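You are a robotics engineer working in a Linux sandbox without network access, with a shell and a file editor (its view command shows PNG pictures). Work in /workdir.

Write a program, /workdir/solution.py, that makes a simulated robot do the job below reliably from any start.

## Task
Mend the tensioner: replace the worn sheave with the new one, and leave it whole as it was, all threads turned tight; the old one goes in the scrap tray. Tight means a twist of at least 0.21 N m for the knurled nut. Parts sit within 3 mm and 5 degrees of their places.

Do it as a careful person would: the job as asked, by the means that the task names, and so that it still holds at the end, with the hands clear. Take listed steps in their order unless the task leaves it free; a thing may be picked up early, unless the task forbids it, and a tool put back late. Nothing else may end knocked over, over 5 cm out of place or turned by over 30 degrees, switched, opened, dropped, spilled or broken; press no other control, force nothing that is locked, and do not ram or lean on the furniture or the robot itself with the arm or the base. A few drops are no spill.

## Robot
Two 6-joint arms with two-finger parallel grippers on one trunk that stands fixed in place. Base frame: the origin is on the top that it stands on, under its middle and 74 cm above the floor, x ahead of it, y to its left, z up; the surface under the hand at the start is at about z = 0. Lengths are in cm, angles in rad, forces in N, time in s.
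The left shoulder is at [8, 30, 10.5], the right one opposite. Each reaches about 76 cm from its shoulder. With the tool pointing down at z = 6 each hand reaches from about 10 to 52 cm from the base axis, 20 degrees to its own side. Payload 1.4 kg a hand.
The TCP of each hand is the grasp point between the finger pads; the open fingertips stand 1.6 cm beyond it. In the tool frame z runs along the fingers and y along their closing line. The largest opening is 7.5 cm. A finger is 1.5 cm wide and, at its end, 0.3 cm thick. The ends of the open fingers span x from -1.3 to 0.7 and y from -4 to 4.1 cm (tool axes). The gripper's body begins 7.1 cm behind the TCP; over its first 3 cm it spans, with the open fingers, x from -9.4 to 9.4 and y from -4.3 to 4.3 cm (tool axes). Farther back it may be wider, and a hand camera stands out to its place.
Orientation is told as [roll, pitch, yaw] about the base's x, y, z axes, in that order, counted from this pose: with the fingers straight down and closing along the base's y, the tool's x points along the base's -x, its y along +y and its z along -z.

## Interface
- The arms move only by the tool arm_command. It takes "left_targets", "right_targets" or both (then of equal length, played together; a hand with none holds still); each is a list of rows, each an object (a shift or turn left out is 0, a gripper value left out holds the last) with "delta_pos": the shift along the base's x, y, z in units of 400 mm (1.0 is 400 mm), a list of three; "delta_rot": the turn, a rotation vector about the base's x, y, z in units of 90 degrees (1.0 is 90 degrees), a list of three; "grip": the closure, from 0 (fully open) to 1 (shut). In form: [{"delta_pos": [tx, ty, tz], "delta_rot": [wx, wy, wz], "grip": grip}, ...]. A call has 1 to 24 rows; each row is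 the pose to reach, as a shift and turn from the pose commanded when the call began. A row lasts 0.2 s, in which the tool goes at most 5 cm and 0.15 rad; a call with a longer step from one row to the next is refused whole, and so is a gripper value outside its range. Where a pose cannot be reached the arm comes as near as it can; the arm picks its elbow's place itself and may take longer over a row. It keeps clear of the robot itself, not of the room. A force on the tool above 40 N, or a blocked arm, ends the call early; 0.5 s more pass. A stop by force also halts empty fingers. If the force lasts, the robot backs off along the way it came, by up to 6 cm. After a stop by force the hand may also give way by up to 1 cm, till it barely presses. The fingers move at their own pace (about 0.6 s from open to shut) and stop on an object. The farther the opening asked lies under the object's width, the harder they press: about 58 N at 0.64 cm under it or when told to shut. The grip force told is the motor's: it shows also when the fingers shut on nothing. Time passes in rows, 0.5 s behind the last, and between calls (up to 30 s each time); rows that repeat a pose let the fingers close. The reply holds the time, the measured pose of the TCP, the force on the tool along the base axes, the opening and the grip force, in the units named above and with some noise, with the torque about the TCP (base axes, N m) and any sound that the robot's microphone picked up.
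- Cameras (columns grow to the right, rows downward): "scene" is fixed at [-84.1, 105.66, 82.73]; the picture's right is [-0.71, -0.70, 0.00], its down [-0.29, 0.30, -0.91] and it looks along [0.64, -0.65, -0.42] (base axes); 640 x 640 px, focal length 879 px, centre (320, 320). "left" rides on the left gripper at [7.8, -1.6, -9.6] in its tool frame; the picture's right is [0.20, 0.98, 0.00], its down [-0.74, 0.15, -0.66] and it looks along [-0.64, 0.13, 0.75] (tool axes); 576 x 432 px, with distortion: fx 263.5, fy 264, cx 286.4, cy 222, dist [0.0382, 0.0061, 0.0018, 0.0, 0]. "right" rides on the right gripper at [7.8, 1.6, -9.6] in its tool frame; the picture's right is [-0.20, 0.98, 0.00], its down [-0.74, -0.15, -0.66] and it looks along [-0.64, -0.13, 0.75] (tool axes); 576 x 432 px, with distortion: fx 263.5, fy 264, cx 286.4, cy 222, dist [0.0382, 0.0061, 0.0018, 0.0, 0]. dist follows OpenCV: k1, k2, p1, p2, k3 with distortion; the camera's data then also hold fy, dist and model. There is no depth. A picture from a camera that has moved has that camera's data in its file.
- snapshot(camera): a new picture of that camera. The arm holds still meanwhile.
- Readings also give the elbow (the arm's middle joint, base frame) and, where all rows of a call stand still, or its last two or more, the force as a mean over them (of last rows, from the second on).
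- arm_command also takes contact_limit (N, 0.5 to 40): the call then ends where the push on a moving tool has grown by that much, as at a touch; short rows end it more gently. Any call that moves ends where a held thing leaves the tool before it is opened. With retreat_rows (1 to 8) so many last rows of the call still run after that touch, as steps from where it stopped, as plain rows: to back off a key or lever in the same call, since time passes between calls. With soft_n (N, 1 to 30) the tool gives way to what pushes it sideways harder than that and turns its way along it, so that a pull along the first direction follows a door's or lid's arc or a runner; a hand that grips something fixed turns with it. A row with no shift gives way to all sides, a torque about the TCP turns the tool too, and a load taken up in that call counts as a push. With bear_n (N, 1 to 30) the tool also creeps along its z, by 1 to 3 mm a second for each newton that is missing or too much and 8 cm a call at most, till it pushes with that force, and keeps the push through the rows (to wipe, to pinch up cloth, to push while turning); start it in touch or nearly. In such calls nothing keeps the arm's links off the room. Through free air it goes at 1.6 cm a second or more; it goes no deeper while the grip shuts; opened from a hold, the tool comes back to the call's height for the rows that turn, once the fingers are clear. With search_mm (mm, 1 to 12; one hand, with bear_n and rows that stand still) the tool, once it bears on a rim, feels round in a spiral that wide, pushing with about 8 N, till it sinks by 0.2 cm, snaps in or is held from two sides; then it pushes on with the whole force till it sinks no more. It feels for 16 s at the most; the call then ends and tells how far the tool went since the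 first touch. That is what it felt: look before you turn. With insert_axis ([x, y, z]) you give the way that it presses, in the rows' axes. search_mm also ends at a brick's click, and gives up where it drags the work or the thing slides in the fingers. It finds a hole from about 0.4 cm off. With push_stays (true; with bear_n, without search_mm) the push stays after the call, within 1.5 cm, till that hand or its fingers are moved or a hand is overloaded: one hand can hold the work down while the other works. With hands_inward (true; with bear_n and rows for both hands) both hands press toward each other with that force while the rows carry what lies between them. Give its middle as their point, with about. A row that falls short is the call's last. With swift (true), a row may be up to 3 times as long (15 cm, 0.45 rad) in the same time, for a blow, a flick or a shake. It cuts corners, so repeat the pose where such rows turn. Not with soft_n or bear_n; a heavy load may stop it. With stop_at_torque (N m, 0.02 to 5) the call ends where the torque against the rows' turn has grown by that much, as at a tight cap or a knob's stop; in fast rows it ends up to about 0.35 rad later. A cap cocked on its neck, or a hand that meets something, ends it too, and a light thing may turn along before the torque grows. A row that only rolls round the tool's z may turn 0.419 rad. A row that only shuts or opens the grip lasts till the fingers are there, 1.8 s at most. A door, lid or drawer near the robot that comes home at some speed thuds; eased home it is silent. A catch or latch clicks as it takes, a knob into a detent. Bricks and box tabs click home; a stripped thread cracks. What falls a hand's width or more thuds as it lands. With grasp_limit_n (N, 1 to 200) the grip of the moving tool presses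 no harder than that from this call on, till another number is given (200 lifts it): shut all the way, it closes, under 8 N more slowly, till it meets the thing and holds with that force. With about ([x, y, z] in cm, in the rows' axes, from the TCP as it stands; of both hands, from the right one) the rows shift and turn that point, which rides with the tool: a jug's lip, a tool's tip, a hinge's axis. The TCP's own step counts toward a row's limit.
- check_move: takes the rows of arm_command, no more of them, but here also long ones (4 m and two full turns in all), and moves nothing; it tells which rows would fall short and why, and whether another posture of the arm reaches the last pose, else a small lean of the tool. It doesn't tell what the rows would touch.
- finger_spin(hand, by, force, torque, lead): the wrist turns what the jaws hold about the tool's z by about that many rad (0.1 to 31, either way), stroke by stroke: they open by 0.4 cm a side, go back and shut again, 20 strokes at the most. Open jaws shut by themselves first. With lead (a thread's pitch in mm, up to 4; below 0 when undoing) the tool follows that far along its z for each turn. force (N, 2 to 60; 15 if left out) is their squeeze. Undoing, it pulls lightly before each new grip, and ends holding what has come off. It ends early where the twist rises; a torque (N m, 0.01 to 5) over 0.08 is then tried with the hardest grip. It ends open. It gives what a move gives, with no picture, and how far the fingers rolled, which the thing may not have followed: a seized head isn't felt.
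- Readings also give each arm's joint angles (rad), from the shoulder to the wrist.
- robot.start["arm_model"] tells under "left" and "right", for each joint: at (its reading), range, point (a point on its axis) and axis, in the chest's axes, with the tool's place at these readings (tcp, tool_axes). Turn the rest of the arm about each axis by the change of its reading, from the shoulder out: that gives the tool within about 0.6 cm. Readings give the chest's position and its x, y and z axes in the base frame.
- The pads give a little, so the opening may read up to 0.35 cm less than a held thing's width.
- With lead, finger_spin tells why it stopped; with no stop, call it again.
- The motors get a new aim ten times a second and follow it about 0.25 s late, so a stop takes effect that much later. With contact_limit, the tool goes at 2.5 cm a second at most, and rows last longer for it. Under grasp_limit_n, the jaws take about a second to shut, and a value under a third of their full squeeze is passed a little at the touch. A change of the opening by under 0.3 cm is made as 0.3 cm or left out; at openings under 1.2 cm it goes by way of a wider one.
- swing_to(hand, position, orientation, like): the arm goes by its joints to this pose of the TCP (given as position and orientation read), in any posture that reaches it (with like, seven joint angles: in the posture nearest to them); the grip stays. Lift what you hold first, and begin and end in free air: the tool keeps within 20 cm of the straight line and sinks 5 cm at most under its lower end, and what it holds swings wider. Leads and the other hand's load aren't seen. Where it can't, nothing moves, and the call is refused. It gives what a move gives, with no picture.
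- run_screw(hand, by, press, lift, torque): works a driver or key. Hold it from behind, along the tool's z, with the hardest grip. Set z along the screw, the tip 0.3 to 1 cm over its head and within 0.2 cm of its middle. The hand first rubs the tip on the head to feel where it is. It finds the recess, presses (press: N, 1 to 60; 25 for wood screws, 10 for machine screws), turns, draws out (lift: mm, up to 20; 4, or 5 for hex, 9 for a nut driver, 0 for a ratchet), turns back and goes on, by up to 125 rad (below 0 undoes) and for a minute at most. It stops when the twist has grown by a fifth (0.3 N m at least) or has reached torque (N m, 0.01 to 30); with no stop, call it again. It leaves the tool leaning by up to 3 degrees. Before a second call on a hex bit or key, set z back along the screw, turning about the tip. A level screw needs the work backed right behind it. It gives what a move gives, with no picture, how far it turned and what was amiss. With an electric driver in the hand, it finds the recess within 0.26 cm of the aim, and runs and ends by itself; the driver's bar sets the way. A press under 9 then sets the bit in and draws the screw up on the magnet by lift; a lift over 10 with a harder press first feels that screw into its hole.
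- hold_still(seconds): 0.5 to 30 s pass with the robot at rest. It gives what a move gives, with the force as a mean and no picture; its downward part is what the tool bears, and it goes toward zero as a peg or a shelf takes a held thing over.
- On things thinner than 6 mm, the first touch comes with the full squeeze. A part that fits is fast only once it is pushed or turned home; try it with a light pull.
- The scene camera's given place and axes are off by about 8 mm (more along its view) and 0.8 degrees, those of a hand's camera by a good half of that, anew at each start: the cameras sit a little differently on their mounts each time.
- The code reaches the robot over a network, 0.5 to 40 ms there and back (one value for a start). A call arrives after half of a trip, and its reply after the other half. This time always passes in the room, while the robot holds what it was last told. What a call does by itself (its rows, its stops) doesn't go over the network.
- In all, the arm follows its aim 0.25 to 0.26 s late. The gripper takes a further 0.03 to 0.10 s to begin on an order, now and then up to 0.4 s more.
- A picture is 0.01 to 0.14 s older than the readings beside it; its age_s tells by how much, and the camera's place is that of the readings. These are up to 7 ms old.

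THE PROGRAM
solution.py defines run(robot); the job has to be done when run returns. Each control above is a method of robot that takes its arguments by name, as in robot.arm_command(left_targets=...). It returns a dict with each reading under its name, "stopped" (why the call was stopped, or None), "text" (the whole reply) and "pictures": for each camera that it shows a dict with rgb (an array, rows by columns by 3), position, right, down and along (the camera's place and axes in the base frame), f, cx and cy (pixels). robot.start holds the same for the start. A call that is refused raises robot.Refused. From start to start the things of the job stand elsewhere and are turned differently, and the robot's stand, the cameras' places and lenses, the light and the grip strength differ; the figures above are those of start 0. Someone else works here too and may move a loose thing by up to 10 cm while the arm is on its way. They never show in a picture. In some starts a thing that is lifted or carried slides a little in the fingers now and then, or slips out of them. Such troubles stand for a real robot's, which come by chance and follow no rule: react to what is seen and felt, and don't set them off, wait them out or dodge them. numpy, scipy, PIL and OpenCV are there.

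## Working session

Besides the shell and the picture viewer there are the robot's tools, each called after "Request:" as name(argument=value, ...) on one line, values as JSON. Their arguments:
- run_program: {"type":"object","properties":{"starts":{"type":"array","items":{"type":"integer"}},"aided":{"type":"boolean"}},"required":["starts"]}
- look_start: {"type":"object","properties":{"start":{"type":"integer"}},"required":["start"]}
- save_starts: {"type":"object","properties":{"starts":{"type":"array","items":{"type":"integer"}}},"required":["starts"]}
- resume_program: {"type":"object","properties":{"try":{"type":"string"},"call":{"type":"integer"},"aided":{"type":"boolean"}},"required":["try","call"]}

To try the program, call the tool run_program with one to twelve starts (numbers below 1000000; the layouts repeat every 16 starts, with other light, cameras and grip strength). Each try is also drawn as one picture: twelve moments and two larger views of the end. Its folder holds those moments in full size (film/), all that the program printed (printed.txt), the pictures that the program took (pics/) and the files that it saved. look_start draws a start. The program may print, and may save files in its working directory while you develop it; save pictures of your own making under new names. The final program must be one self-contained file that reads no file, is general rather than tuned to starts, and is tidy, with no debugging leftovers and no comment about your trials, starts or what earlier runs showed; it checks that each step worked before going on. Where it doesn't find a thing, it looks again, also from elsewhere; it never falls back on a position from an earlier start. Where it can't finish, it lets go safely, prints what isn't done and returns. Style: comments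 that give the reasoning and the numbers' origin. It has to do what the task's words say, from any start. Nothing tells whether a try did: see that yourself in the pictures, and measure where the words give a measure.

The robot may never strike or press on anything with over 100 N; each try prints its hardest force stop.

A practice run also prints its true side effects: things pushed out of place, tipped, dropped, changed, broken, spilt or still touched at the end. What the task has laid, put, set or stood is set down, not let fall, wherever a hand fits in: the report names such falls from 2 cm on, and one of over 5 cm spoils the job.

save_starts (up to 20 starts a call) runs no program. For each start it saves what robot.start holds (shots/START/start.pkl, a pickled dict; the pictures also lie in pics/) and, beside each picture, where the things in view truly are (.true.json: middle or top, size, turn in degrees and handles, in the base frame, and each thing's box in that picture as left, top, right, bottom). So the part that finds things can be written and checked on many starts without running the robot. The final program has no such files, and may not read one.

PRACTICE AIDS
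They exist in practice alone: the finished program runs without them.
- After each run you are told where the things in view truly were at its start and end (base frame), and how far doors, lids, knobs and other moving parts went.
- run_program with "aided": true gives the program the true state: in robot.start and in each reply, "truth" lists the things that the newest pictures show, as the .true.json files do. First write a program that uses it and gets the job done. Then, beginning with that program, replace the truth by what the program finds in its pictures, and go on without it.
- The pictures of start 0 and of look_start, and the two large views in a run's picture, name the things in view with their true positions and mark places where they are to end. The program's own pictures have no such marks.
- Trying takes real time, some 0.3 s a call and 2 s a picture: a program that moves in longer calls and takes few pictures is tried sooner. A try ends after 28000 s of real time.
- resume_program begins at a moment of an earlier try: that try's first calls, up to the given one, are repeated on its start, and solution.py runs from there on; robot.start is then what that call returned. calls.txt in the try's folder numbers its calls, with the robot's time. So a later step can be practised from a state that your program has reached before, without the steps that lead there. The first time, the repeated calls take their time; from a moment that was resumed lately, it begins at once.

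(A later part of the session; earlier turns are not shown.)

```bash
cd /workdir; cat src/c_shapes.py src/d_arm.py
```

```text
# ---------------------------------------------------------------- the parts' drawings
# All sizes were measured on the parts with the hand cameras. A part's origin is the middle of its
# underside, and the fingers close along its y.
POST_Y = 5.5
STACK_Z = (1.83, 4.22, 5.16, 7.53)      # seats of sheave, spacer, sheave, spacer on each post
BAR_Z, NUT_Z = 8.47, 9.46
SHOULDER_Z, STUD_TOP = 8.5, 10.52       # where a post's shaft ends, and where its thread does
TRAY_FLOOR = 0.4


def box(hx, hy, z0, z1, x=0., y=0.):
    return [(x + a * hx, y + b * hy, z) for a in (-1, 1) for b in (-1, 1) for z in (z0, z1)]


class Kind:
    """What things of one kind share. `half` is the footprint: (radius,) or (half length, half width).
    The fingers take it where it is `width` wide, with their tips at height `tips` and the middle of
    the touch at height `pads`. If it misses its post, it comes to stand at the height `rim`."""

    def __init__(self, solid, paint, half, height, width=0., tips=0., pads=0., rim=0.):
        self.solid, self.paint, self.half, self.height = solid, paint, np.array(half), height
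        self.width, self.tips, self.pads, self.rim = width, tips, pads, rim
        self.round, self.radius = len(half) == 1, norm(half)
        self.girth = 2 * np.pi * self.radius if self.round else 4 * sum(half)
        self.opening = width + 1.6      # leaves 0.8 a side, over twice the arm's lag
        grid = np.mgrid[-10:10.1:0.5, -10:10.1:0.5].reshape(2, -1).T
        rim = grid[abs(self.margin(grid) + 0.2) < 0.3]
        self.skin = np.array([(x, y, z) for x, y in rim[::2] for z in (0, height)])

    def margin(self, xy):
        """How far points lie outside the footprint."""
        return np.hypot(*xy.T) - self.radius if self.round else (abs(xy) - self.half).max(1)

    def grip(self, tilt):
        """The hand's pose in the part's frame. It leans about the closing line, so the pads stay upright."""
        R = turn([0, -tilt, 0]) @ DOWN
        z = self.tips + TIP * np.cos(tilt) + FINGER_CUTS[0][0] * np.sin(tilt)
        return frame(R, (-(R @ [-0.1, 0, (z - self.pads) / np.cos(tilt)])[0], 0, z))


def sheave_kind(paint):
    # The rim is wider than the fingers open, so a sheave is taken by its hub.
    solid = Solid([(0, 0, .04, .25, 4.5, 0, paint), (0, 0, 1.03, 1.22, 4.5, 0, paint), (0, 0, 0, 1.23, 3.9, 0, paint),
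                   (0, 0, .01, 2.36, 1.78, 0, paint), (0, 0, 2.36, 2.362, 1.38, 0, STEEL)])
    return Kind(solid, paint, (4.5,), 2.36, 3.6, 1.5, 1.9, SHOULDER_Z)


def tray_kind():
    # Four upright walls, 0.5 thick, that meet in rounded corners.
    half, cut = np.array([7.5, 6.75]), np.array([(0, .9), (.25, .25), (.5, .5)])
    ends = [[(side * x, end * y) for x, y in half - cut for end in (-1, 1)] for side in (-1, 1)]
    sides = [[(end * x, side * y) for x, y in half - cut[:, ::-1] for end in (-1, 1)] for side in (-1, 1)]
    hulls = [[(x, y, z) for x, y in wall for z in (0, 3.2)] for wall in ends + sides] + [box(7.1, 6.35, 0, TRAY_FLOOR)]
    return Kind(Solid([], [(corners, GREY) for corners in hulls]), GREY, half, 3.2)


SHEAVE, WORN, TRAY = sheave_kind(YELLOW), sheave_kind(BROWN), tray_kind()
SPACER = Kind(Solid([(0, 0, .01, .9, 1.305, .855, BLACK)]), BLACK, (1.33,), .92, 2.7, .22, .55, SHOULDER_Z)
NUT = Kind(Solid([(0, 0, 0, .53, .8, 0, BRASS), (0, 0, .53, 1.38, 1.46, 0, BRASS), (0, 0, 1.38, 1.382, .42, 0, HOLE)]),
           BRASS, (1.46,), 1.38, 2.85, .42, .95, STUD_TOP)
BAR = Kind(Solid([], [(box(7.49, 1.49, 0, .97), RED)]), RED, (7.49, 1.49), .97, 3., .2, .55, STUD_TOP)
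PLATE = Kind(Solid(
    [(a * 4.9, b * 10.4, 1.2, top, r, 0, STEEL) for a in (-1, 1) for b in (-1, 1) for top, r in ((1.3, .65), (1.58, .46))]
    + [(0, b * POST_Y, 1.2, top, r, 0, STEEL) for b in (-1, 1) for top, r in ((SHOULDER_Z - .1, .75), (STUD_TOP - .06, .4))],
    [(box(5.98, 11.48, .15, 1.) + box(5.78, 11.28, 0, 1.2), BLUE)]), BLUE, (6, 11.5), 1.2)

# The mast, the arms' feet and their mounting plates, as far out as the robot itself refuses to go.
ROBOT = Solid([(0, 0, 0, 60, 5.5, 0, GREY)] + [(6, y, 0, 17, 6.2, 0, GREY) for y in (-30, 30)],
              [(box(4, 10.5, 0, .5, 6, y), GREY) for y in (-30, 30)])

# Cuts through a finger, from the tip up: near x, far x, z, then its outer and inner face at the near
# and at the far edge (from the pad's plane).
FINGER_CUTS = [(.62, -.59, 1.49, .27, 0, .27, 0), (.63, -2.89, -1.2, .74, .06, .36, .06),
               (.64, -4.1, -2.5, 1.27, .37, .67, .17), (.65, -5.8, -4.88, 2.25, .45, 1., .05),
               (.65, -6., -5.6, 2.45, .6, 2., .6)]
TIP = 1.5


def finger_cuts(opening, side):
    return [[(x, side * (opening / 2 + t), z) for x, t in ((near, a), (near, b), (far, c), (far, d))]
            for near, far, z, a, b, c, d in FINGER_CUTS]


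@lru_cache(64)
def hand_solids(opening):
    """The fingers' ends, whose outline is sharp, and the rest of the gripper, in the tool's frame."""
    sides = [finger_cuts(opening, side) for side in (-1, 1)]
    return (Solid([], [(cuts[i] + cuts[i + 1], FINGER) for cuts in sides for i in (0, 1)]),
            Solid([], [(sum(cuts[2:], []), FINGER) for cuts in sides] + [(box(3.2, 7.2, -9, -5.6, x=-2.6), FINGER)]))


def hand_skin(opening):
    """Points on the fingers, on the gripper's body (its stated size) and on the camera's housing, in the tool's frame."""
    body = [(x, y, -7.1) for x in np.linspace(-9.4, 9.4, 9) for y in np.linspace(-4.3, 4.3, 5)]
    body += [(11.2, y, -9.6) for y in (-1.6, 1.6)]
    return np.array([p for side in (-1, 1) for cut in finger_cuts(opening, side) for p in cut] + body)


# ---------------------------------------------------------------- an arm
JOINTS = [0, 1, 3, 4, 5, 6]     # the third reading is no joint of these arms
# The hand is not where the motors say. The error is taken as linear in 24 faults, here with their
# likely sizes: each joint's offset and scale, and a shift and turn of the tool and of the arm's foot.
FAULTS = np.repeat([.035, .015, .2, .01, .7, .02], [6, 6, 3, 3, 3, 3])
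PLAY = np.repeat([.08, .004], 3)        # what these leave unexplained from one picture to the next


class Mishap(Exception):
    """Something went otherwise than planned; the part in hand is tried again."""


class Arm:
    """Poses are true ones, except `read` and `aim`, which are as the motors tell and take them."""

    def __init__(self, robot, name):
        self.robot, self.name, self.inward = robot, name, -1 if name == 'left' else 1
        start = robot.start
        model, chest = start['arm_model'][name], np.array(start['chest position'])
        self.home, self.limits = np.array(model['at'])[JOINTS], np.array(model['range'])[JOINTS]
        self.points, self.axes = np.array(model['point'])[JOINTS] + chest, np.array(model['axis'])[JOINTS]
        self.axes /= np.linalg.norm(self.axes, axis=1)[:, None]
        self.tool = frame(Rotation.from_matrix(np.array(model['tool_axes']).T).as_matrix(), model['tcp'] + chest)
        self.foot = self.points[0, :2]
        self.faults, self.fault_doubt, self.residue = np.zeros(len(FAULTS)), np.diag(FAULTS ** 2), np.zeros(6)
        self.held, self.resting = None, False
        self.note(start)
        self.aim = self.read
        self.view = View(start['pictures'][name])
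        self.told_mount = self.mount = inv(self.read) @ self.view.pose
        self.mount_share = 0
        self.fit_mount()

    def note(self, reply):
        n = self.name
        self.read = frame(Rotation.from_euler('xyz', reply[n + '_orientation']).as_matrix() @ DOWN, reply[n + '_position'])
        self.joints = np.array(reply[n + '_joint angles'])[JOINTS]
        self.opening, self.torque = reply[n + '_grip_width'], reply[n + '_ft_torque'][2]

    def snapshot(self):
        self.view = View(self.robot.snapshot(camera=self.name)['pictures'][self.name])
        self.read, self.residue = self.view.pose @ inv(self.told_mount), np.zeros(6)

    def hand_bodies(self):
        return [Body(solid, np.eye(4), carried=True, used=False) for solid in hand_solids(round(self.opening, 1))]

    def fit_mount(self):
        """Finds where the camera really sits from how it sees the fingers; the clearest picture counts."""
        tips, rest = hand_solids(self.opening)
        bodies = [Body(tips, np.eye(4)), Body(rest, np.eye(4), used=False)]
        doubt = np.diag(np.repeat([.5, .003], 3) ** 2)
        mount, _ = fit(self.view, self.told_mount, doubt, np.eye(4), bodies, (45, 30, 15, 6, 3, 2))
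        if share(bodies) > self.mount_share:
            self.mount, self.mount_share = mount, share(bodies)

    # -- kinematics
    def forward(self, q):
        """The tool's pose at these joint angles, and its Jacobian."""
        T, columns = np.eye(4), []
        for point, axis, R in zip(self.points, self.axes, turn(self.axes * (q - self.home)[:, None])):
            columns.append((apply(T, point), T[:3, :3] @ axis))
            T = T @ frame(R, point - R @ point)
        T = T @ self.tool
        point, axis = np.array(columns).transpose(1, 0, 2)
        return T, np.c_[np.cross(axis, T[:3, 3] - point), axis].T

    def solve(self, T):
        """Joint angles for a pose, by damped least squares; None if there are none."""
        scale = np.repeat([1, 20], 3)       # a turn counts as at the end of a 20 cm hand
        q = self.home.copy()
        q[0], q[5] = self.heading(T[:, 3]) * self.axes[0, 2], self.spin(T) * self.axes[5, 2]
        for _ in range(20):
            now, J = self.forward(q)
            miss, J = gap(now, T) * scale, J * scale[:, None]
            if norm(miss) < 0.02:
                return q
            step = np.linalg.solve(J.T @ J + 0.5 * np.eye(6), J.T @ miss)
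            q += step * min(1, 0.4 / abs(step).max())
        return None

    def reaches(self, T):
        """Whether a pose leaves every joint 0.04 rad for corrections."""
        q = self.solve(self.as_read(T)) if 13 < self.radius(T[:, 3]) < 54 else None
        return q is not None and np.minimum(q - self.limits[:, 0], self.limits[:, 1] - q).min() > 0.04

    def radius(self, point):
        return norm(point[:2] - self.foot)

    def heading(self, point):
        return np.arctan2(*(point[:2] - self.foot)[::-1])

    def spin(self, T):
        return wrap(yaw_of(T) - self.heading(T[:, 3]))

    def outlook(self, heading, radius):
        """A pose from which the camera sees the bench, with the fingers 2.5 cm above all on it."""
        return at(*self.foot, 0, heading) @ frame(turn([0, -6 * DEG, 0]) @ DOWN, (radius, 0, 15))

    # -- the error of the readings, learnt from the pictures by a Kalman filter
    def levers(self, q):
        """How each fault shifts and turns the tool."""
        T, J = self.forward(q)
        foot = np.eye(6)
        foot[:3, 3:] = np.cross(np.eye(3), T[:3, 3] - np.r_[self.foot, 0]).T
        return np.hstack([J, J * (q - self.home), np.kron(np.eye(2), T[:3, :3]), foot])

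    def error(self, q):
        return self.levers(q) @ self.faults + self.residue

    @property
    def pose(self):
        return moved(self.read, self.error(self.joints))

    @property
    def doubt(self):
        A = self.levers(self.joints)
        return A @ self.fault_doubt @ A.T + np.diag(PLAY ** 2)

    def learn(self, pose, doubt):
        """Takes in the pose and covariance that a fit has made of `self.pose` and `self.doubt`."""
        A, error, before = self.levers(self.joints), gap(self.read, pose), self.doubt
        gain = self.fault_doubt @ A.T @ np.linalg.inv(before)
        self.faults = self.faults + gain @ (error - A @ self.faults)
        self.fault_doubt = self.fault_doubt - gain @ (before - doubt) @ gain.T
        self.residue = error - A @ self.faults

    def as_read(self, T):
        q = self.solve(moved(T, -self.error(self.joints)))
        return moved(T, -self.error(self.joints if q is None else q))

    # -- moves
    def send(self, aims, opening=None, **options):
        """Plays aims as rows. Tells whether they ran out; only a stop that was asked for is no mishap."""
        grip = {} if opening is None else {'grip': float(np.clip(1 - opening / 7.5, 0, 1))}
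        angle = 0.4 if 'swift' in options else 0.145        # just under what a row may turn
        aims = [T for a, b in zip([self.aim] + aims, aims) for T in between(a, b, 4.5, angle)]
        for i in range(0, len(aims), 24):
            steps = [gap(self.aim, T) for T in aims[i:i + 24]]
            rows = [{'delta_pos': (x[:3] / 40).tolist(), 'delta_rot': (x[3:] / (90 * DEG)).tolist(), **grip} for x in steps]
            try:
                reply = self.robot.arm_command(**{self.name + '_targets': rows}, **options)
            except self.robot.Refused as refusal:
                raise Mishap(f'a move was refused: {refusal}')
            self.note(reply)
            trouble = reply['stopped'] or ('out of reach' if 'out of reach' in reply['text'] else None)
            self.aim = self.read if trouble else aims[i:i + 24][-1]
            DBG.sent(self, reply, aims[i:i + 24][-1], options)
            if trouble and 'stop_at_torque' in options and 'torque' in trouble:
                return False
            if reply['stopped'] or trouble and norm(gap(self.read, aims[i:i + 24][-1])[:3]) > 1:
                raise Mishap(f'the {self.name} arm stopped: {trouble}')
        return True

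    def line(self, aim, step=1.5):
        """Goes straight to an aim, `step` cm a row at most."""
        self.send(between(self.aim, aim, step, 0.1) + [aim])

    def go(self, T, step=1.5):
        self.line(self.as_read(T), step)

    def steer(self, T, step=0.7):
        """Moves the aim by what the hand is off a pose, but never over 1.2 cm (12 N) beyond it."""
        goal = self.as_read(T)
        beyond = gap(self.read, self.aim)
        beyond[:3] *= min(1, 1.2 / (norm(beyond[:3]) + 1e-9))
        self.line(moved(goal, beyond), step)

    def off(self, T):
        """How far the hand is from a pose; a turn counts as at the end of the tie bar's 5.5 cm."""
        x = gap(self.pose, T)
        return max(norm(x[:2]), abs(x[2]) / 1.5, POST_Y * norm(x[3:]))

    def cross(self, T, opening=None):
        """Goes to a far pose: straight, but no nearer to the arm's foot than the nearer end is."""
        a, b = self.aim, self.as_read(T)
        yaws = [self.heading(P[:, 3]) + self.spin(P) for P in (a, b)]
        leans = [at(0, 0, 0, -yaw) @ frame(P[:3, :3]) for yaw, P in zip(yaws, (a, b))]
        least = min(self.radius(a[:, 3]), self.radius(b[:, 3]))
        n = int(max(norm(gap(a, b)[:3]) / 2.2, (abs(yaws[1] - yaws[0]) + norm(gap(*leans))) / 0.11)) + 1
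        aims = []
        for s in np.arange(1, n + 1) / n:
            p = (1 - s) * a[:3, 3] + s * b[:3, 3]
            p[:2] = self.foot + (p[:2] - self.foot) * max(1, least / self.radius(p))
            aims.append(at(*p, (1 - s) * yaws[0] + s * yaws[1]) @ moved(leans[0], s * gap(*leans)))
        self.send(aims + [b], opening)
        # In free air the lag should vanish. What stays of it is sag, or a stop that has shifted the robot's aim.
        self.aim = moved(self.aim, gap(self.aim, self.read) / 2)

    def grip(self, opening):
        self.send([self.aim], opening)
```

```bash
cd /workdir; cat src/e_bench.py
```

```text
# ---------------------------------------------------------------- what is on the bench
# How far a thing may be off its last known pose (cm and rad, own axes).
LYING = np.array([.5, .5, .001, .0001, .0001, .1])
SEATED = np.array([.07, .07, .02, .002, .002, .005])    # the bores leave 0.11 cm
ON_POST = np.array([.05, .05, .3, .002, .002, .005])
IN_HAND = np.array([.12, .02, .2, .01, .03, .01])       # the pads fix y, but let it slide and swing
PROOF = 0.45        # the share of its edges that shows a thing; a right fit finds over 0.6, a wrong one under 0.3
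FINE, WIDE = (8, 4, 2, 2), (24, 14, 8, 4, 2, 2)         # px within which edges are sought, round by round


class Thing:
    """`pose` is in the base frame, in the tool's while the thing is held, and None while it is missing.
    A `mounted` thing is on the tensioner, so that the hand's pose can be taken from it."""

    def __init__(self, name, kind, seat=None):
        self.name, self.kind, self.seat = name, kind, seat
        self.pose, self.mounted, self.last = seat, seat is not None, None
        self.seen = False

    def body(self, pose, held, spread):
        if spread is not None and self.kind.round:      # a fit can't tell how a round thing is turned
            spread = np.r_[spread[:5], 1e-5]
        return Body(self.kind.solid, pose, held, spread)

    def lose(self, where):
        self.pose, self.mounted, self.last = None, False, where


class Bench:
    """Keeps track of the things and of the hands by fitting their drawings to the hand cameras' pictures."""

    def __init__(self):
        self.new, self.tray = Thing('new sheave', SHEAVE), Thing('scrap tray', TRAY)
        self.things = []
        self.bare = np.zeros(GROUND.shape[:2], bool)

    def assemble(self, pose):
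        self.plate, self.bar = Thing('plate', PLATE, pose), Thing('tie bar', BAR, pose @ at(0, 0, BAR_Z, 90 * DEG))
        self.nuts, self.stacks = [], []
        for side, y in (('right', -POST_Y), ('left', POST_Y)):
            self.nuts.append(Thing(f'{side} nut', NUT, pose @ at(0, y, NUT_Z)))
            self.stacks.append([Thing(f'{side} {name}', kind, pose @ at(0, y, z)) for name, kind, z in zip(
                ('lower sheave', 'lower spacer', 'upper sheave', 'upper spacer'), (SHEAVE, SPACER) * 2, STACK_Z)])
        self.things = [self.plate, self.bar, self.new, self.tray] + self.nuts + self.stacks[0] + self.stacks[1]

    def bodies(self, arm, gauged=()):
        """All known things as bodies. Loose ones may have been moved, and `gauged` ones may sit at another height."""
        def spread(t):
            if t.mounted:
                return None if t is self.plate else ON_POST if t in gauged else SEATED
            return IN_HAND if t is arm.held else LYING

        return {t: t.body(t.pose, t is arm.held, spread(t)) for t in self.things if t.pose is not None}

    def known(self, arm):
        """The known things and the robot, as the camera has them."""
        bodies = [*self.bodies(arm).values(), *arm.hand_bodies(), Body(ROBOT, np.eye(4))]
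        return [b.in_camera(arm.pose, arm.mount) for b in bodies]

    def register(self, arm, free, doubt, rough):
        """Fits the arm's picture. Gives the hand's pose, its covariance and the bodies."""
        bodies = self.bodies(arm, free)
        everything, start = [*bodies.values(), *arm.hand_bodies()], None
        if rough:
            fixed = [i for i, t in enumerate(bodies) if t.mounted]
            R = rough_turn(arm.view, Edges(arm.view, self.known(arm), fixed, pitch=8))
            start = arm.pose @ arm.mount @ frame(R) @ inv(arm.mount)
        return *fit(arm.view, arm.pose, doubt, arm.mount, everything, WIDE if rough else FINE, start), bodies

    def look(self, arm, *free):
        """Takes a picture and updates the hand, what it holds and the `free` things, marking each as seen or not."""
        arm.snapshot()
        doubt = arm.doubt
        unsure = np.trace(doubt[3:, 3:]) > (1.2 * DEG) ** 2     # over 5 px: too far for the fine search
        for rough in (unsure, True):
            pose, left, bodies = self.register(arm, free, doubt, rough)
            fixed = [b for t, b in bodies.items() if t.mounted]
            agrees = share(fixed) > 0.55 or sum(b.expected for b in fixed) < 60
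            if agrees:
                break
            arm.fault_doubt = arm.fault_doubt + np.diag((0.2 * FAULTS) ** 2)
            doubt = arm.doubt
        DBG.look(arm, pose, left, bodies, free)
        if not agrees:
            raise Mishap('the tensioner does not look as expected')
        arm.learn(pose, left)
        for t, b in bodies.items():
            t.seen = share([b]) > PROOF
            if t is arm.held:
                self.follow(arm, t, b)
            elif t.mounted:
                if t.seen and t in free:
                    t.pose = at_height(t.pose, b.pose[2, 3])
            elif b.expected > 0.4 * self.whole(arm, t.kind, t.pose):
                if t.seen:
                    t.pose = b.pose
                if not t.seen or t in free and share([b]) < 0.6:
                    t.lose(t.pose)
                    self.spot(arm, t, b if t.seen else None)
        for t in self.things:
            if t.pose is None and t not in bodies:
                self.spot(arm, t)

    def whole(self, arm, kind, pose):
        """About how many edge points a thing would show if nothing hid it."""
        return kind.girth * arm.view.focal[0] / (PITCH * norm(pose[:3, 3] - (arm.pose @ arm.mount)[:3, 3]))

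    def fit_alone(self, arm, thing, pose, spread):
        """Fits one thing from a rough pose, with the hand and all else fixed."""
        body = thing.body(pose, thing is arm.held, spread)
        others = [Body(b.solid, b.pose, b.carried, used=False) for t, b in self.bodies(arm).items() if t is not thing]
        fit(arm.view, arm.pose, np.eye(6) * 1e-8, arm.mount, [body] + others + arm.hand_bodies(), WIDE[1:])
        DBG.spot(arm, thing, pose, body)
        return body

    def follow(self, arm, thing, body):
        """Updates the held part. If it fits badly, it may have slid or swung farther than a fine fit follows."""
        if body.matched < 0.65 * body.expected - 5:
            starts = [at(x, 0, z) @ thing.pose @ frame(turn([0, swing, 0]))
                      for x, z, swing in product((-.4, .4), (0, .6), (-.2, .2))]
            other = max((self.fit_alone(arm, thing, pose, 4 * IN_HAND) for pose in starts), key=lambda b: b.matched)
            if share([other]) > max(0.6, share([body]) + 0.15):
                body = other
        thing.seen = share([body]) > PROOF
        if thing.seen and body.matched > 20:        # fewer points don't tell its distance
            thing.pose = body.pose

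    def spot_tensioner(self, arm):
        """Fits the tensioner to a new picture: where the other hand saw it, or round anything like its
        red bar. Gives the hand's position in the tensioner's frame."""
        arm.snapshot()
        hand = [b.in_camera(arm.pose, arm.mount) for b in arm.hand_bodies()]
        before = [self.plate.pose] if self.things else []
        yaw = yaw_of(before[0]) if before else 0     # its two ends are alike
        guesses = [at(*bar[:2, 3], 0, yaw + wrap(yaw_of(bar) - 90 * DEG - yaw, np.pi))
                   for bar in sightings(arm.view, arm.pose @ arm.mount, hand, BAR, BAR_Z)]
        for guess in before + guesses:
            self.assemble(guess)
            pose, _, bodies = self.register(arm, (), np.diag(np.repeat([2, .08], 3) ** 2), True)
            DBG.look(arm, pose, _, bodies, ())
            # The leaflet's flat drawings match under half of the edges.
            if share(bodies.values()) > 0.6 and sum(b.matched for b in bodies.values()) > 100:
                self.assemble(at_height(upright(arm.pose @ inv(pose) @ guess), 0))
                return (inv(guess) @ pose)[:2, 3]
        self.things = []
        for pose in before:
            self.assemble(pose)
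        return None

    def anchor(self, seen, read):
        """Places the tensioner by the two hands' positions, which the motors tell far better than their angles."""
        yaw = np.arctan2(*(read[1] - read[0])[::-1]) - np.arctan2(*(seen[1] - seen[0])[::-1])
        self.assemble(at(*np.mean(read, 0), 0, yaw) @ at(*-np.mean(seen, 0)))

    def brownness(self, arm, sheaves):
        """For each sheave, how many of its edge points are brown, less those that are yellow."""
        order = list(self.bodies(arm))
        edges = Edges(arm.view, self.known(arm), [order.index(t) for t in sheaves])
        inside = edges.uv - 3 * edges.normal
        vote = arm.view.shows(BROWN, inside, YELLOW) - arm.view.shows(YELLOW, inside, BROWN)
        return np.array([vote[edges.body == order.index(t)].sum() for t in sheaves])

    def note_bare(self, arm):
        uv, expected = level(arm.view, arm.pose @ arm.mount, self.known(arm), 0)
        self.bare |= (expected == TABLE) & (arm.view.shows(TABLE, uv, GREY) > 0.5)

    def spot(self, arm, thing, body=None):
        """Seeks a missing thing in the arm's picture, unless a doubtful fit, `body`, remains the best."""
        found = [] if body is None else [body]
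        for pose in sightings(arm.view, arm.pose @ arm.mount, self.known(arm), thing.kind, 0):
            other = self.fit_alone(arm, thing, pose, 2 * LYING)
            # A glimpse of under 0.4 of the outline may be a drawing on the leaflet.
            if other.matched > 0.4 * self.whole(arm, thing.kind, pose) and share([other]) > PROOF + 0.1:
                found.append(other)
        thing.seen = bool(found)
        if found:
            thing.pose = max(found, key=lambda b: b.matched).pose
            if thing.last is not None:      # of its two like ends, the one turned less
                turned = yaw_of(thing.pose) - yaw_of(thing.last)
                thing.pose = thing.pose @ at(0, 0, 0, wrap(turned, np.pi) - turned)

    def clearance(self, points, but):
        """How near points come to the known things, but for one."""
        return min(t.kind.solid.distance(apply(inv(t.pose), points)).min()
                   for t in self.things if t.pose is not None and t is not but)

    def is_bare(self, kind, pose):
        """Whether a thing would have 2.5 cm of free bench round it."""
        under = kind.margin(apply(inv(pose), np.c_[GROUND.reshape(-1, 2), np.zeros(self.bare.size)])[:, :2]) < 1.5
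        return self.bare.ravel()[under].mean() > 0.97
```

```bash
cd /workdir; head -c 29000 src/f_job.py
```

```text
# ---------------------------------------------------------------- the job
CROSS_Z = 12.2      # things travel at this height: the nuts' tops (10.9), the arm's sag (0.6) and 0.7 to spare
TILTS = np.array([8, 14, 20]) * DEG     # a leaning hand reaches farther: 40, 45 and 49 cm at that height
SPINS = np.array([0, 30, -30, 60, -60, 90, -90]) * DEG
PRESS = 0.35        # an aim this far below a touch presses with 4 N
TIGHT = 0.38        # N m over the joints' friction: 0.21 asked, plus four times the reading's noise
PARK, SCRAP, SEAT = 'on the bench', 'in the scrap tray', 'on the tensioner'


class Job:
    def __init__(self, robot):
        self.arms = [Arm(robot, 'right'), Arm(robot, 'left')]
        self.bench = Bench()
        self.todo = ['find the tensioner', 'mend it']

    # -- getting about
    def rise(self, arm, step=1.5):
        """Goes up until the fingers and what they hold clear everything, leaning outward if the reach needs it."""
        low = (arm.pose @ arm.held.pose)[2, 3] if arm.held else arm.pose[2, 3] - TIP
        if low < CROSS_Z - 0.7:
            top, axis = raised(arm.pose, CROSS_Z - low), turn(arm.heading(arm.pose[:, 3]) * UP)[:, 1]
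            poses = [moved(top, np.r_[0, 0, 0, -lean * DEG * axis]) for lean in range(0, 25, 3)]
            arm.go(next(filter(arm.reaches, poses), top), step)

    def rest(self, arm):
        if not arm.resting:
            self.rise(arm)
            arm.cross(arm.outlook(-25 * DEG * arm.inward, 22))
            arm.resting = True

    def travel(self, arm, T, opening=None):
        for other in self.arms:
            if other is not arm:
                self.rest(other)
        arm.resting = False
        self.rise(arm)
        arm.cross(T, opening)

    def settle(self, arm, wanted, tolerance, *free):
        """Brings the hand to the pose that `wanted` gives, which may change with each picture."""
        for _ in range(4):
            for _ in range(4):      # friction swallows the first corrections
                if arm.off(wanted()) > 0.7 * tolerance:
                    arm.steer(wanted())
            self.watch(arm, *free)
            if arm.off(wanted()) < tolerance:
                return
        if arm.off(wanted()) > 0.5:
            raise Mishap('the hand does not get to its place')

    def watch(self, arm, *free):
        """Looks, and makes sure that the held part and the free things are where they should be."""
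        self.bench.look(arm, *free)
        if arm.held and arm.opening < arm.held.kind.width - 0.8:
            raise Mishap(f'the {arm.held.name} has left the fingers')
        for thing in free:
            if not thing.seen and not thing.mounted:
                raise Mishap(f'the {thing.name} is not where it was')

    # -- finding things
    def outlooks(self, arm):
        """Views that cover all that a hand reaches, the middle of the bench first."""
        return [arm.outlook(heading * DEG * arm.inward, radius)
                for heading, radius in ((68, 16), (28, 16), (-12, 16), (-50, 16), (-20, 28), (20, 28), (55, 28))]

    def outlook_on(self, arm, point, short):
        """A view from `short` cm before a point."""
        heading = np.clip(arm.heading(point) * arm.inward, -80 * DEG, 72 * DEG) * arm.inward     # short of the mast
        return arm.outlook(heading, np.clip(arm.radius(point) - short, 16, 33))

    def find_tensioner(self, arm):
        """Gives the hand's position as seen from the tensioner, and as read."""
        near = [self.outlook_on(arm, self.bench.plate.pose[:, 3], short) for short in (8, 14) if self.bench.things]
        for T in near + self.outlooks(arm):
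            self.travel(arm, T, 7.5)
            seen = self.bench.spot_tensioner(arm)
            arm.fit_mount()
            if seen is not None:
                return seen, arm.read[:2, 3]
        raise Mishap('the tensioner is nowhere to be seen')

    def survey(self):
        """Finds the tensioner, and learns each arm's errors on it while looking round. Gives the worn sheave."""
        bench = self.bench
        self.find_tensioner(self.arms[0])
        bench.anchor(*zip(*[self.find_tensioner(arm) for arm in self.arms]))
        sheaves = [t for stack in bench.stacks for t in stack[::2]]
        brown = np.zeros(len(sheaves))
        for arm in self.arms[::-1]:
            for T in [self.outlook_on(arm, bench.plate.pose[:, 3], short) for short in (16, 8)] + self.outlooks(arm)[:3]:
                self.travel(arm, T)
                self.glance(arm)
                brown += bench.brownness(arm, sheaves)
        DBG.note('brown', brown)
        if brown.max() < 10:
            raise Mishap('no sheave looks worn')
        worn = sheaves[brown.argmax()]
        worn.name, worn.kind = 'worn sheave', WORN
        return worn

    def glance(self, arm):
        self.bench.look(arm)
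        self.bench.note_bare(arm)

    def search(self, thing):
        """Looks for a missing thing: round its last place, then everywhere."""
        views = [(arm, T) for arm in self.arms for T in self.outlooks(arm)]
        if thing.last is not None:
            point = thing.last[:, 3]
            views = [(arm, self.outlook_on(arm, point, short)) for arm in self.nearest(point) for short in (4, 12)] + views
        for arm, T in views:
            if thing.pose is None:
                self.travel(arm, T)
                self.glance(arm)
        if thing.pose is None:
            raise Mishap(f'the {thing.name} is nowhere to be seen')

    # -- planning
    def nearest(self, point):
        return sorted(self.arms, key=lambda arm: arm.radius(point))

    def stances(self, arm, thing, grip, pose, any_yaw=False):
        """Turnings of the thing at a pose in which the hand, with this grip, has reach and room."""
        yaws = arm.heading(pose[:, 3]) - yaw_of(grip) + SPINS if any_yaw or thing.kind.round else [yaw_of(pose)]
        skin = hand_skin(thing.kind.opening)
        for yaw in yaws:
            turned = at(*pose[:3, 3], yaw)
            hand = turned @ grip
            points = np.concatenate([apply(raised(hand, dz), skin) for dz in (0, 3, 6)])
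            if (ROBOT.distance(points).min() > 0.7 and self.bench.clearance(points, thing) > 0.15
                    and arm.reaches(hand) and arm.reaches(at_height(turned, CROSS_Z) @ grip)):
                yield turned

    def way(self, thing, start, goal):
        """An arm, grip and stance to take the thing at `start` such that it can be put at `goal`, if one is given."""
        ends = [start] if goal is None else [goal, start]
        for arm in sorted(self.arms, key=lambda arm: max(arm.radius(pose[:, 3]) for pose in ends)):
            for tilt, flip in product(TILTS, [0] if thing.kind.round else [0, np.pi]):
                grip = at(0, 0, 0, flip) @ thing.kind.grip(tilt)
                for pose in ends:
                    stance = next(self.stances(arm, thing, grip, pose), None)
                    if stance is None:
                        break
                else:
                    return arm, grip, stance
        return None

    def parking(self, arm, thing, grip, goal):
        """A free place on the bench, near the arm's side of the tensioner, from which the thing can go on to `goal`."""
        bench, kind = self.bench, thing.kind
        towards = arm.foot - thing.seat[:2, 3]
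        best = thing.seat[:2, 3] + 14 * towards / norm(towards)
        spots = GROUND[::4, ::4][bench.bare[::4, ::4]]
        for x, y in spots[np.argsort(np.linalg.norm(spots - best, axis=1))]:
            if bench.clearance(np.array([(x, y, 0.6)]), thing) < kind.half.min() + 2.5:
                continue
            for pose in self.stances(arm, thing, grip, at(x, y), any_yaw=True):
                outline = apply(pose, kind.skin)
                if (bench.clearance(outline, thing) > 2.5 and ROBOT.distance(outline).min() > 1.5
                        and bench.is_bare(kind, pose) and self.way(thing, pose, goal)):
                    return pose
                if kind.round:
                    break
        raise Mishap(f'there is no room for the {thing.name}')

    # -- taking
    def take(self, thing, arm, grip, stance):
        thing.pose = stance

        def above(dz):
            return lambda: raised(thing.pose, dz) @ grip

        self.travel(arm, at_height(stance, CROSS_Z) @ grip, thing.kind.opening)
        if stance[2, 3] + 6 < CROSS_Z:
            arm.go(above(6)())
        self.watch(arm, thing)
        self.settle(arm, above(2.2), 0.25, thing)
        self.settle(arm, above(0), 0.15, thing)
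        if thing.kind is NUT and thing.mounted:
            self.unscrew(arm, thing, grip)
        else:
            self.shut(arm, thing)
        # The closing fingers have centred and squared the part.
        pose = inv(arm.pose) @ thing.pose
        square = inv(grip)
        square[[0, 2], 3] = pose[[0, 2], 3]
        thing.pose, thing.mounted, arm.held = square, False, thing
        self.rise(arm, 0.6)
        self.watch(arm)

    def shut(self, arm, thing):
        arm.grip(0)
        if abs(arm.opening - thing.kind.width + 0.1) > 0.45:
            arm.grip(thing.kind.opening)
            raise Mishap(f'the fingers missed the {thing.name}')

    # -- putting
    def holding(self, arm, pose):
        """The hand's pose that has the held part at a pose."""
        return pose @ inv(arm.held.pose)

    def lower(self, arm, z):
        """Aims the held part straight down at a height, looks, and gives the height that it has come to."""
        arm.steer(raised(arm.pose, z - (arm.pose @ arm.held.pose)[2, 3]), 0.3)
        self.watch(arm)
        return (arm.pose @ arm.held.pose)[2, 3]

    def let_go(self, arm, mounted):
        thing = arm.held
        arm.send([arm.read])        # a pressing hand would spring down as it opens
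        arm.grip(thing.kind.opening)
        thing.pose, thing.mounted, arm.held = upright(arm.pose @ thing.pose), mounted, None

    def set_down(self, arm, goal, *free):
        """Puts the held part on the bench or, with that among the free things, in the tray."""
        thing = arm.held
        self.travel(arm, self.holding(arm, at_height(goal(), CROSS_Z)))
        arm.go(self.holding(arm, raised(goal(), 6)))
        self.watch(arm, *free)
        self.settle(arm, lambda: self.holding(arm, raised(goal(), 4)), 0.4, *free)
        self.settle(arm, lambda: self.holding(arm, raised(goal(), 1)), 0.3)
        floor = goal()[2, 3]
        if self.lower(arm, floor - PRESS) > floor + 0.35:
            raise Mishap(f'something is under the {thing.name}')
        self.let_go(arm, False)
        thing.pose = at_height(thing.pose, floor)
        arm.go(raised(arm.pose, 4.5), 0.7)
        self.watch(arm, thing)

    def wiggle(self, arm):
        """Feels round with the pressed part: 0.45 cm outdoes the joints' friction and a miss of 0.15."""
        centre = arm.aim
        radii = 0.45 * np.minimum(np.arange(2, 24) / 16, 1)
        arm.send([moved(centre, np.r_[r * np.cos(0.9 * k), r * np.sin(0.9 * k), 0, 0, 0, 1.2 * DEG * np.sin(2.1 * k)])
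                  for k, r in enumerate(radii)] + [centre] * 2)
        self.watch(arm)
        return (arm.pose @ arm.held.pose)[2, 3]

    def sink(self, arm, z):
        """Lowers the held part to a height, unless it touches: after a step of 0.2 cm that the hand hardly
        follows it presses with under 4 N, and a spacer swings in the fingers only from 6 N on."""
        for _ in range(12):
            before = arm.read[2, 3]
            if (arm.pose @ arm.held.pose)[2, 3] < z:
                break
            arm.send([raised(arm.aim, -0.2)])
            if before - arm.read[2, 3] < 0.07 and (arm.pose @ arm.held.pose)[2, 3] < arm.held.kind.rim + 0.3:
                break
        self.watch(arm)
        return (arm.pose @ arm.held.pose)[2, 3]

    def enter(self, arm, seat):
        """Gets the held part onto its post. The bores leave 0.11 cm, less than the joints' friction, which
        however repeats: so after a miss the same dip is made again, shifted by what it missed. If that
        fails too, the dips search round, first along the camera's view, in which it sees least well."""
        rim = arm.held.kind.rim
        depth = 0.16 if arm.held.kind is NUT else 0.4        # a nut's thread begins 0.3 inside
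        if rim < STUD_TOP:
            self.settle(arm, lambda: self.holding(arm, at_height(seat, STUD_TOP + 0.7)), 0.2)
        self.settle(arm, lambda: self.holding(arm, at_height(seat, rim + 1)), 0.08)
        for x, y in 0.13 * np.array([(0, 0), (1, 0), (-1, 0), (0, 1), (0, -1), (2, 0), (-2, 0), (0, 0)]):
            above = arm.aim
            arm.line(raised(above, -0.7), 0.35)
            if self.sink(arm, rim - depth - 0.1) < rim - depth:
                return
            miss = gap(arm.pose @ arm.held.pose, seat @ at(x, y)) * (1, 1, 0, 1, 1, 1)
            DBG.note('missed by', miss)
            arm.line(moved(above, miss), 0.4)
            self.watch(arm)
        raise Mishap(f'the {arm.held.name} does not go on its post')

    def mount(self, arm, seat):
        thing, home = arm.held, seat[2, 3]
        self.travel(arm, self.holding(arm, at_height(seat, CROSS_Z)))
        self.watch(arm)
        self.enter(arm, seat)
        if thing.kind is NUT:
            self.screw_on(arm, thing)
        else:
            z = self.lower(arm, home - PRESS)
            for _ in range(3):
                if z > home + 0.2:
                    self.lower(arm, home - PRESS)
                    z = self.wiggle(arm)
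            if z > home + 0.2:
                raise Mishap(f'the {thing.name} sticks on its post')
            self.let_go(arm, True)
            thing.pose = seat
        arm.go(raised(arm.pose, 3), 0.7)
        self.watch(arm, thing)
        if not thing.seen or abs(thing.pose[2, 3] - home) > 0.2:
            raise Mishap(f'the {thing.name} is not down on its seat')
        thing.pose = thing.seat

    # -- the nuts
    def round_nut(self, arm, nut, grip, spin, dz=0.):
        """The hand's pose on the nut, turned about the stud. The hand leans, so the wrist alone can't do this."""
        return at(*nut.seat[:2, 3], nut.pose[2, 3] + dz, arm.heading(nut.seat[:, 3]) + spin) @ grip

    def span(self, arm, nut, grip):
        """How far to either side the hand can turn the nut, even at the stud's top."""
        dz = STUD_TOP + 0.4 - nut.pose[2, 3]
        for span in np.array([92, 80, 65, 50]) * DEG:
            if all(arm.reaches(self.round_nut(arm, nut, grip, side * span, dz)) for side in (-1, 1)):
                return span
        return 35 * DEG

    def stroke(self, arm, nut, grip, end, dz, **options):
        """Turns the hand about the stud: swiftly, unless it is to stop at a torque."""
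        start, step = arm.spin(arm.pose), (8 if options else 16) * DEG
        spins = np.linspace(start, end, int(abs(end - start) / step) + 2)[1:]
        aims = [arm.as_read(self.round_nut(arm, nut, grip, spin, dz)) for spin in spins]
        return arm.send(aims + aims[-1:], **options or {'swift': True})

    def regrip(self, arm, nut, grip, spin, sag):
        """Takes the nut anew at another spin. Gives the sag, by which strokes have to be aimed too high."""
        if arm.opening < NUT.opening - 0.5:
            arm.grip(NUT.opening)
        self.stroke(arm, nut, grip, spin, sag)
        low = self.round_nut(arm, nut, grip, spin)[2, 3] - arm.pose[2, 3]
        if abs(low) > 0.15:
            sag = np.clip(sag + low, -0.3, 1.)
            arm.go(self.round_nut(arm, nut, grip, spin, sag))
        self.shut(arm, nut)
        return sag

    def unscrew(self, arm, nut, grip):
        """Ends with the freed nut in the fingers. Its thread is 6 turns of 0.125 cm long."""
        span, sag = self.span(arm, nut, grip), 0.2
        self.stroke(arm, nut, grip, -span / 2, sag)
        self.watch(arm)
        for _ in range(int(9 * np.pi / span)):
            sag = self.regrip(arm, nut, grip, -span, sag)
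            if nut.pose[2, 3] < NUT_Z + 0.5:
                self.stroke(arm, nut, grip, span, sag)
            else:
                # A nut that is pressed jams at the thread's end, so the last turns lift a little.
                # Then a pull of 9 N tells whether it is off.
                z = arm.pose[2, 3]
                self.stroke(arm, nut, grip, span, sag + 0.2, stop_at_torque=0.3)
                spin = arm.spin(arm.pose)
                arm.go(self.round_nut(arm, nut, grip, spin, sag + 0.9), 0.25)
                if arm.pose[2, 3] > z + 0.4:
                    nut.pose = upright(arm.pose @ inv(grip))
                    return
                arm.go(self.round_nut(arm, nut, grip, spin, sag))
            self.watch(arm, nut)
            DBG.note('nut z', nut.pose[2, 3])
        arm.grip(NUT.opening)
        raise Mishap(f'the {nut.name} does not come off')

    def screw_on(self, arm, nut):
        """Runs the held nut, which sits on the stud's end, down and tightens it. Ends with open fingers."""
        grip, held = NUT.grip(np.arccos(-arm.pose[2, 2])), inv(nut.pose)
        held = at(0, 0, 0, -yaw_of(held)) @ held
        nut.pose, nut.mounted, arm.held = at_height(nut.seat, (arm.pose @ nut.pose)[2, 3]), True, None
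        span, sag, friction = self.span(arm, nut, grip), 0.2, []
        self.stroke(arm, nut, held, -span, -0.3, stop_at_torque=0.3)
        for _ in range(int(10 * np.pi / span)):
            self.watch(arm, nut)
            DBG.note('nut z', nut.pose[2, 3], arm.torque)
            sag = self.regrip(arm, nut, grip, span, sag)
            left = nut.pose[2, 3] - NUT_Z
            press = 0.45 if left > 0.55 else 0.1        # till the thread has surely caught
            if self.stroke(arm, nut, grip, -span, sag - press, **{'stop_at_torque': 0.15} if left < 0.2 else {}):
                friction.append(abs(arm.torque))
                continue
            self.watch(arm, nut)
            if nut.pose[2, 3] < NUT_Z + 0.15 and self.tighten(arm, nut, grip, sag, np.median(friction or [0.1])):
                arm.go(self.round_nut(arm, nut, grip, arm.spin(arm.pose), sag))
                arm.grip(NUT.opening)
                return
        arm.grip(NUT.opening)
        raise Mishap(f'the {nut.name} does not run down')

    def tighten(self, arm, nut, grip, sag, friction):
        """The twist grows by 0.08 N m in 3 degrees, and the fingers would slip at 0.75."""
        self.regrip(arm, nut, grip, 20 * DEG, sag)
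        twists = [0]
        for spin in np.arange(17, -20, -3) * DEG:
            arm.send([arm.as_read(self.round_nut(arm, nut, grip, spin, sag))] * 2)
            twists.append(arm.torque - friction)
            DBG.note('twist', arm.torque, friction)
            if np.mean(twists[-2:]) > TIGHT:
                return True
        return np.mean(twists[-5:]) > 0.28      # weak fingers slip sooner; five readings leave less doubt

    # -- whole moves
    def goal(self, thing, place):
        return at_height(self.bench.tray.pose, TRAY_FLOOR) if place is SCRAP else thing.seat

    def carry(self, thing, place):
        """One leg of a part's way. Tells whether it has arrived; if no one hand can do it, it is put down between them."""
        bench = self.bench
        arm = next((arm for arm in self.arms if arm.held is thing), None)
        for missing in [thing] + [bench.tray] * (place is SCRAP):
            if missing.pose is None:
                self.search(missing)
        goal = self.goal(thing, place)
        # A part that is still in hand after a mishap may sit askew, so it is taken anew before it goes on a post.
        onward = place is SCRAP or place is SEAT and arm is None
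        if arm is None:
            way = (onward and self.way(thing, thing.pose, goal)) or self.way(thing, thing.pose, None)
            if not way:
                raise Mishap(f'no hand can get at the {thing.name}')
            arm = way[0]
            self.take(thing, *way)
        grip = inv(thing.pose)
        stance = next(self.stances(arm, thing, grip, goal), None) if onward else None
        if stance is None:
            spot = self.parking(arm, thing, grip, goal)
            self.set_down(arm, lambda: spot)
            return place is PARK
        if place is SEAT:
            self.mount(arm, stance)
            return True
        self.set_down(arm, lambda: at(*bench.tray.pose[:2, 3], TRAY_FLOOR, yaw_of(stance)), bench.tray)
        return True

    def bring(self, thing, place):
        for _ in range(8):
            try:
                if self.carry(thing, place):
                    return
            except Mishap as mishap:
                print(f'Trying again: {mishap}.')
                self.recover()
        raise Mishap(f'the {thing.name} could not be put {place}')

    def recover(self):
        for arm in self.arms:
            if arm.held and arm.opening < arm.held.kind.width - 0.8:
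                arm.held.lose(upright(arm.pose @ arm.held.pose))
                arm.held = None

    def mend(self):
        bench = self.bench
        worn = self.survey()
        for thing in (bench.new, bench.tray):
            self.search(thing)
        bench.new.seat = worn.seat
        stack = next(stack for stack in bench.stacks if worn in stack)
        above = bench.nuts + [bench.bar] + stack[:stack.index(worn):-1]
        steps = [(t, PARK) for t in above] + [(worn, SCRAP)] + [(t, SEAT) for t in [bench.new] + above[::-1]]
        self.steps(steps)

    def steps(self, steps):
        while steps:
            self.todo = [f'put the {thing.name} {place}' for thing, place in steps]
            DBG.step(self, steps)
            self.bring(*steps.pop(0))
        self.todo = []
        for arm in self.arms:
            self.rest(arm)


def run(robot):
    job = Job(robot)
    try:
        job.mend()
    except Mishap as mishap:
        print(f'Given up: {mishap}. Not done: {"; ".join(job.todo)}.')
```

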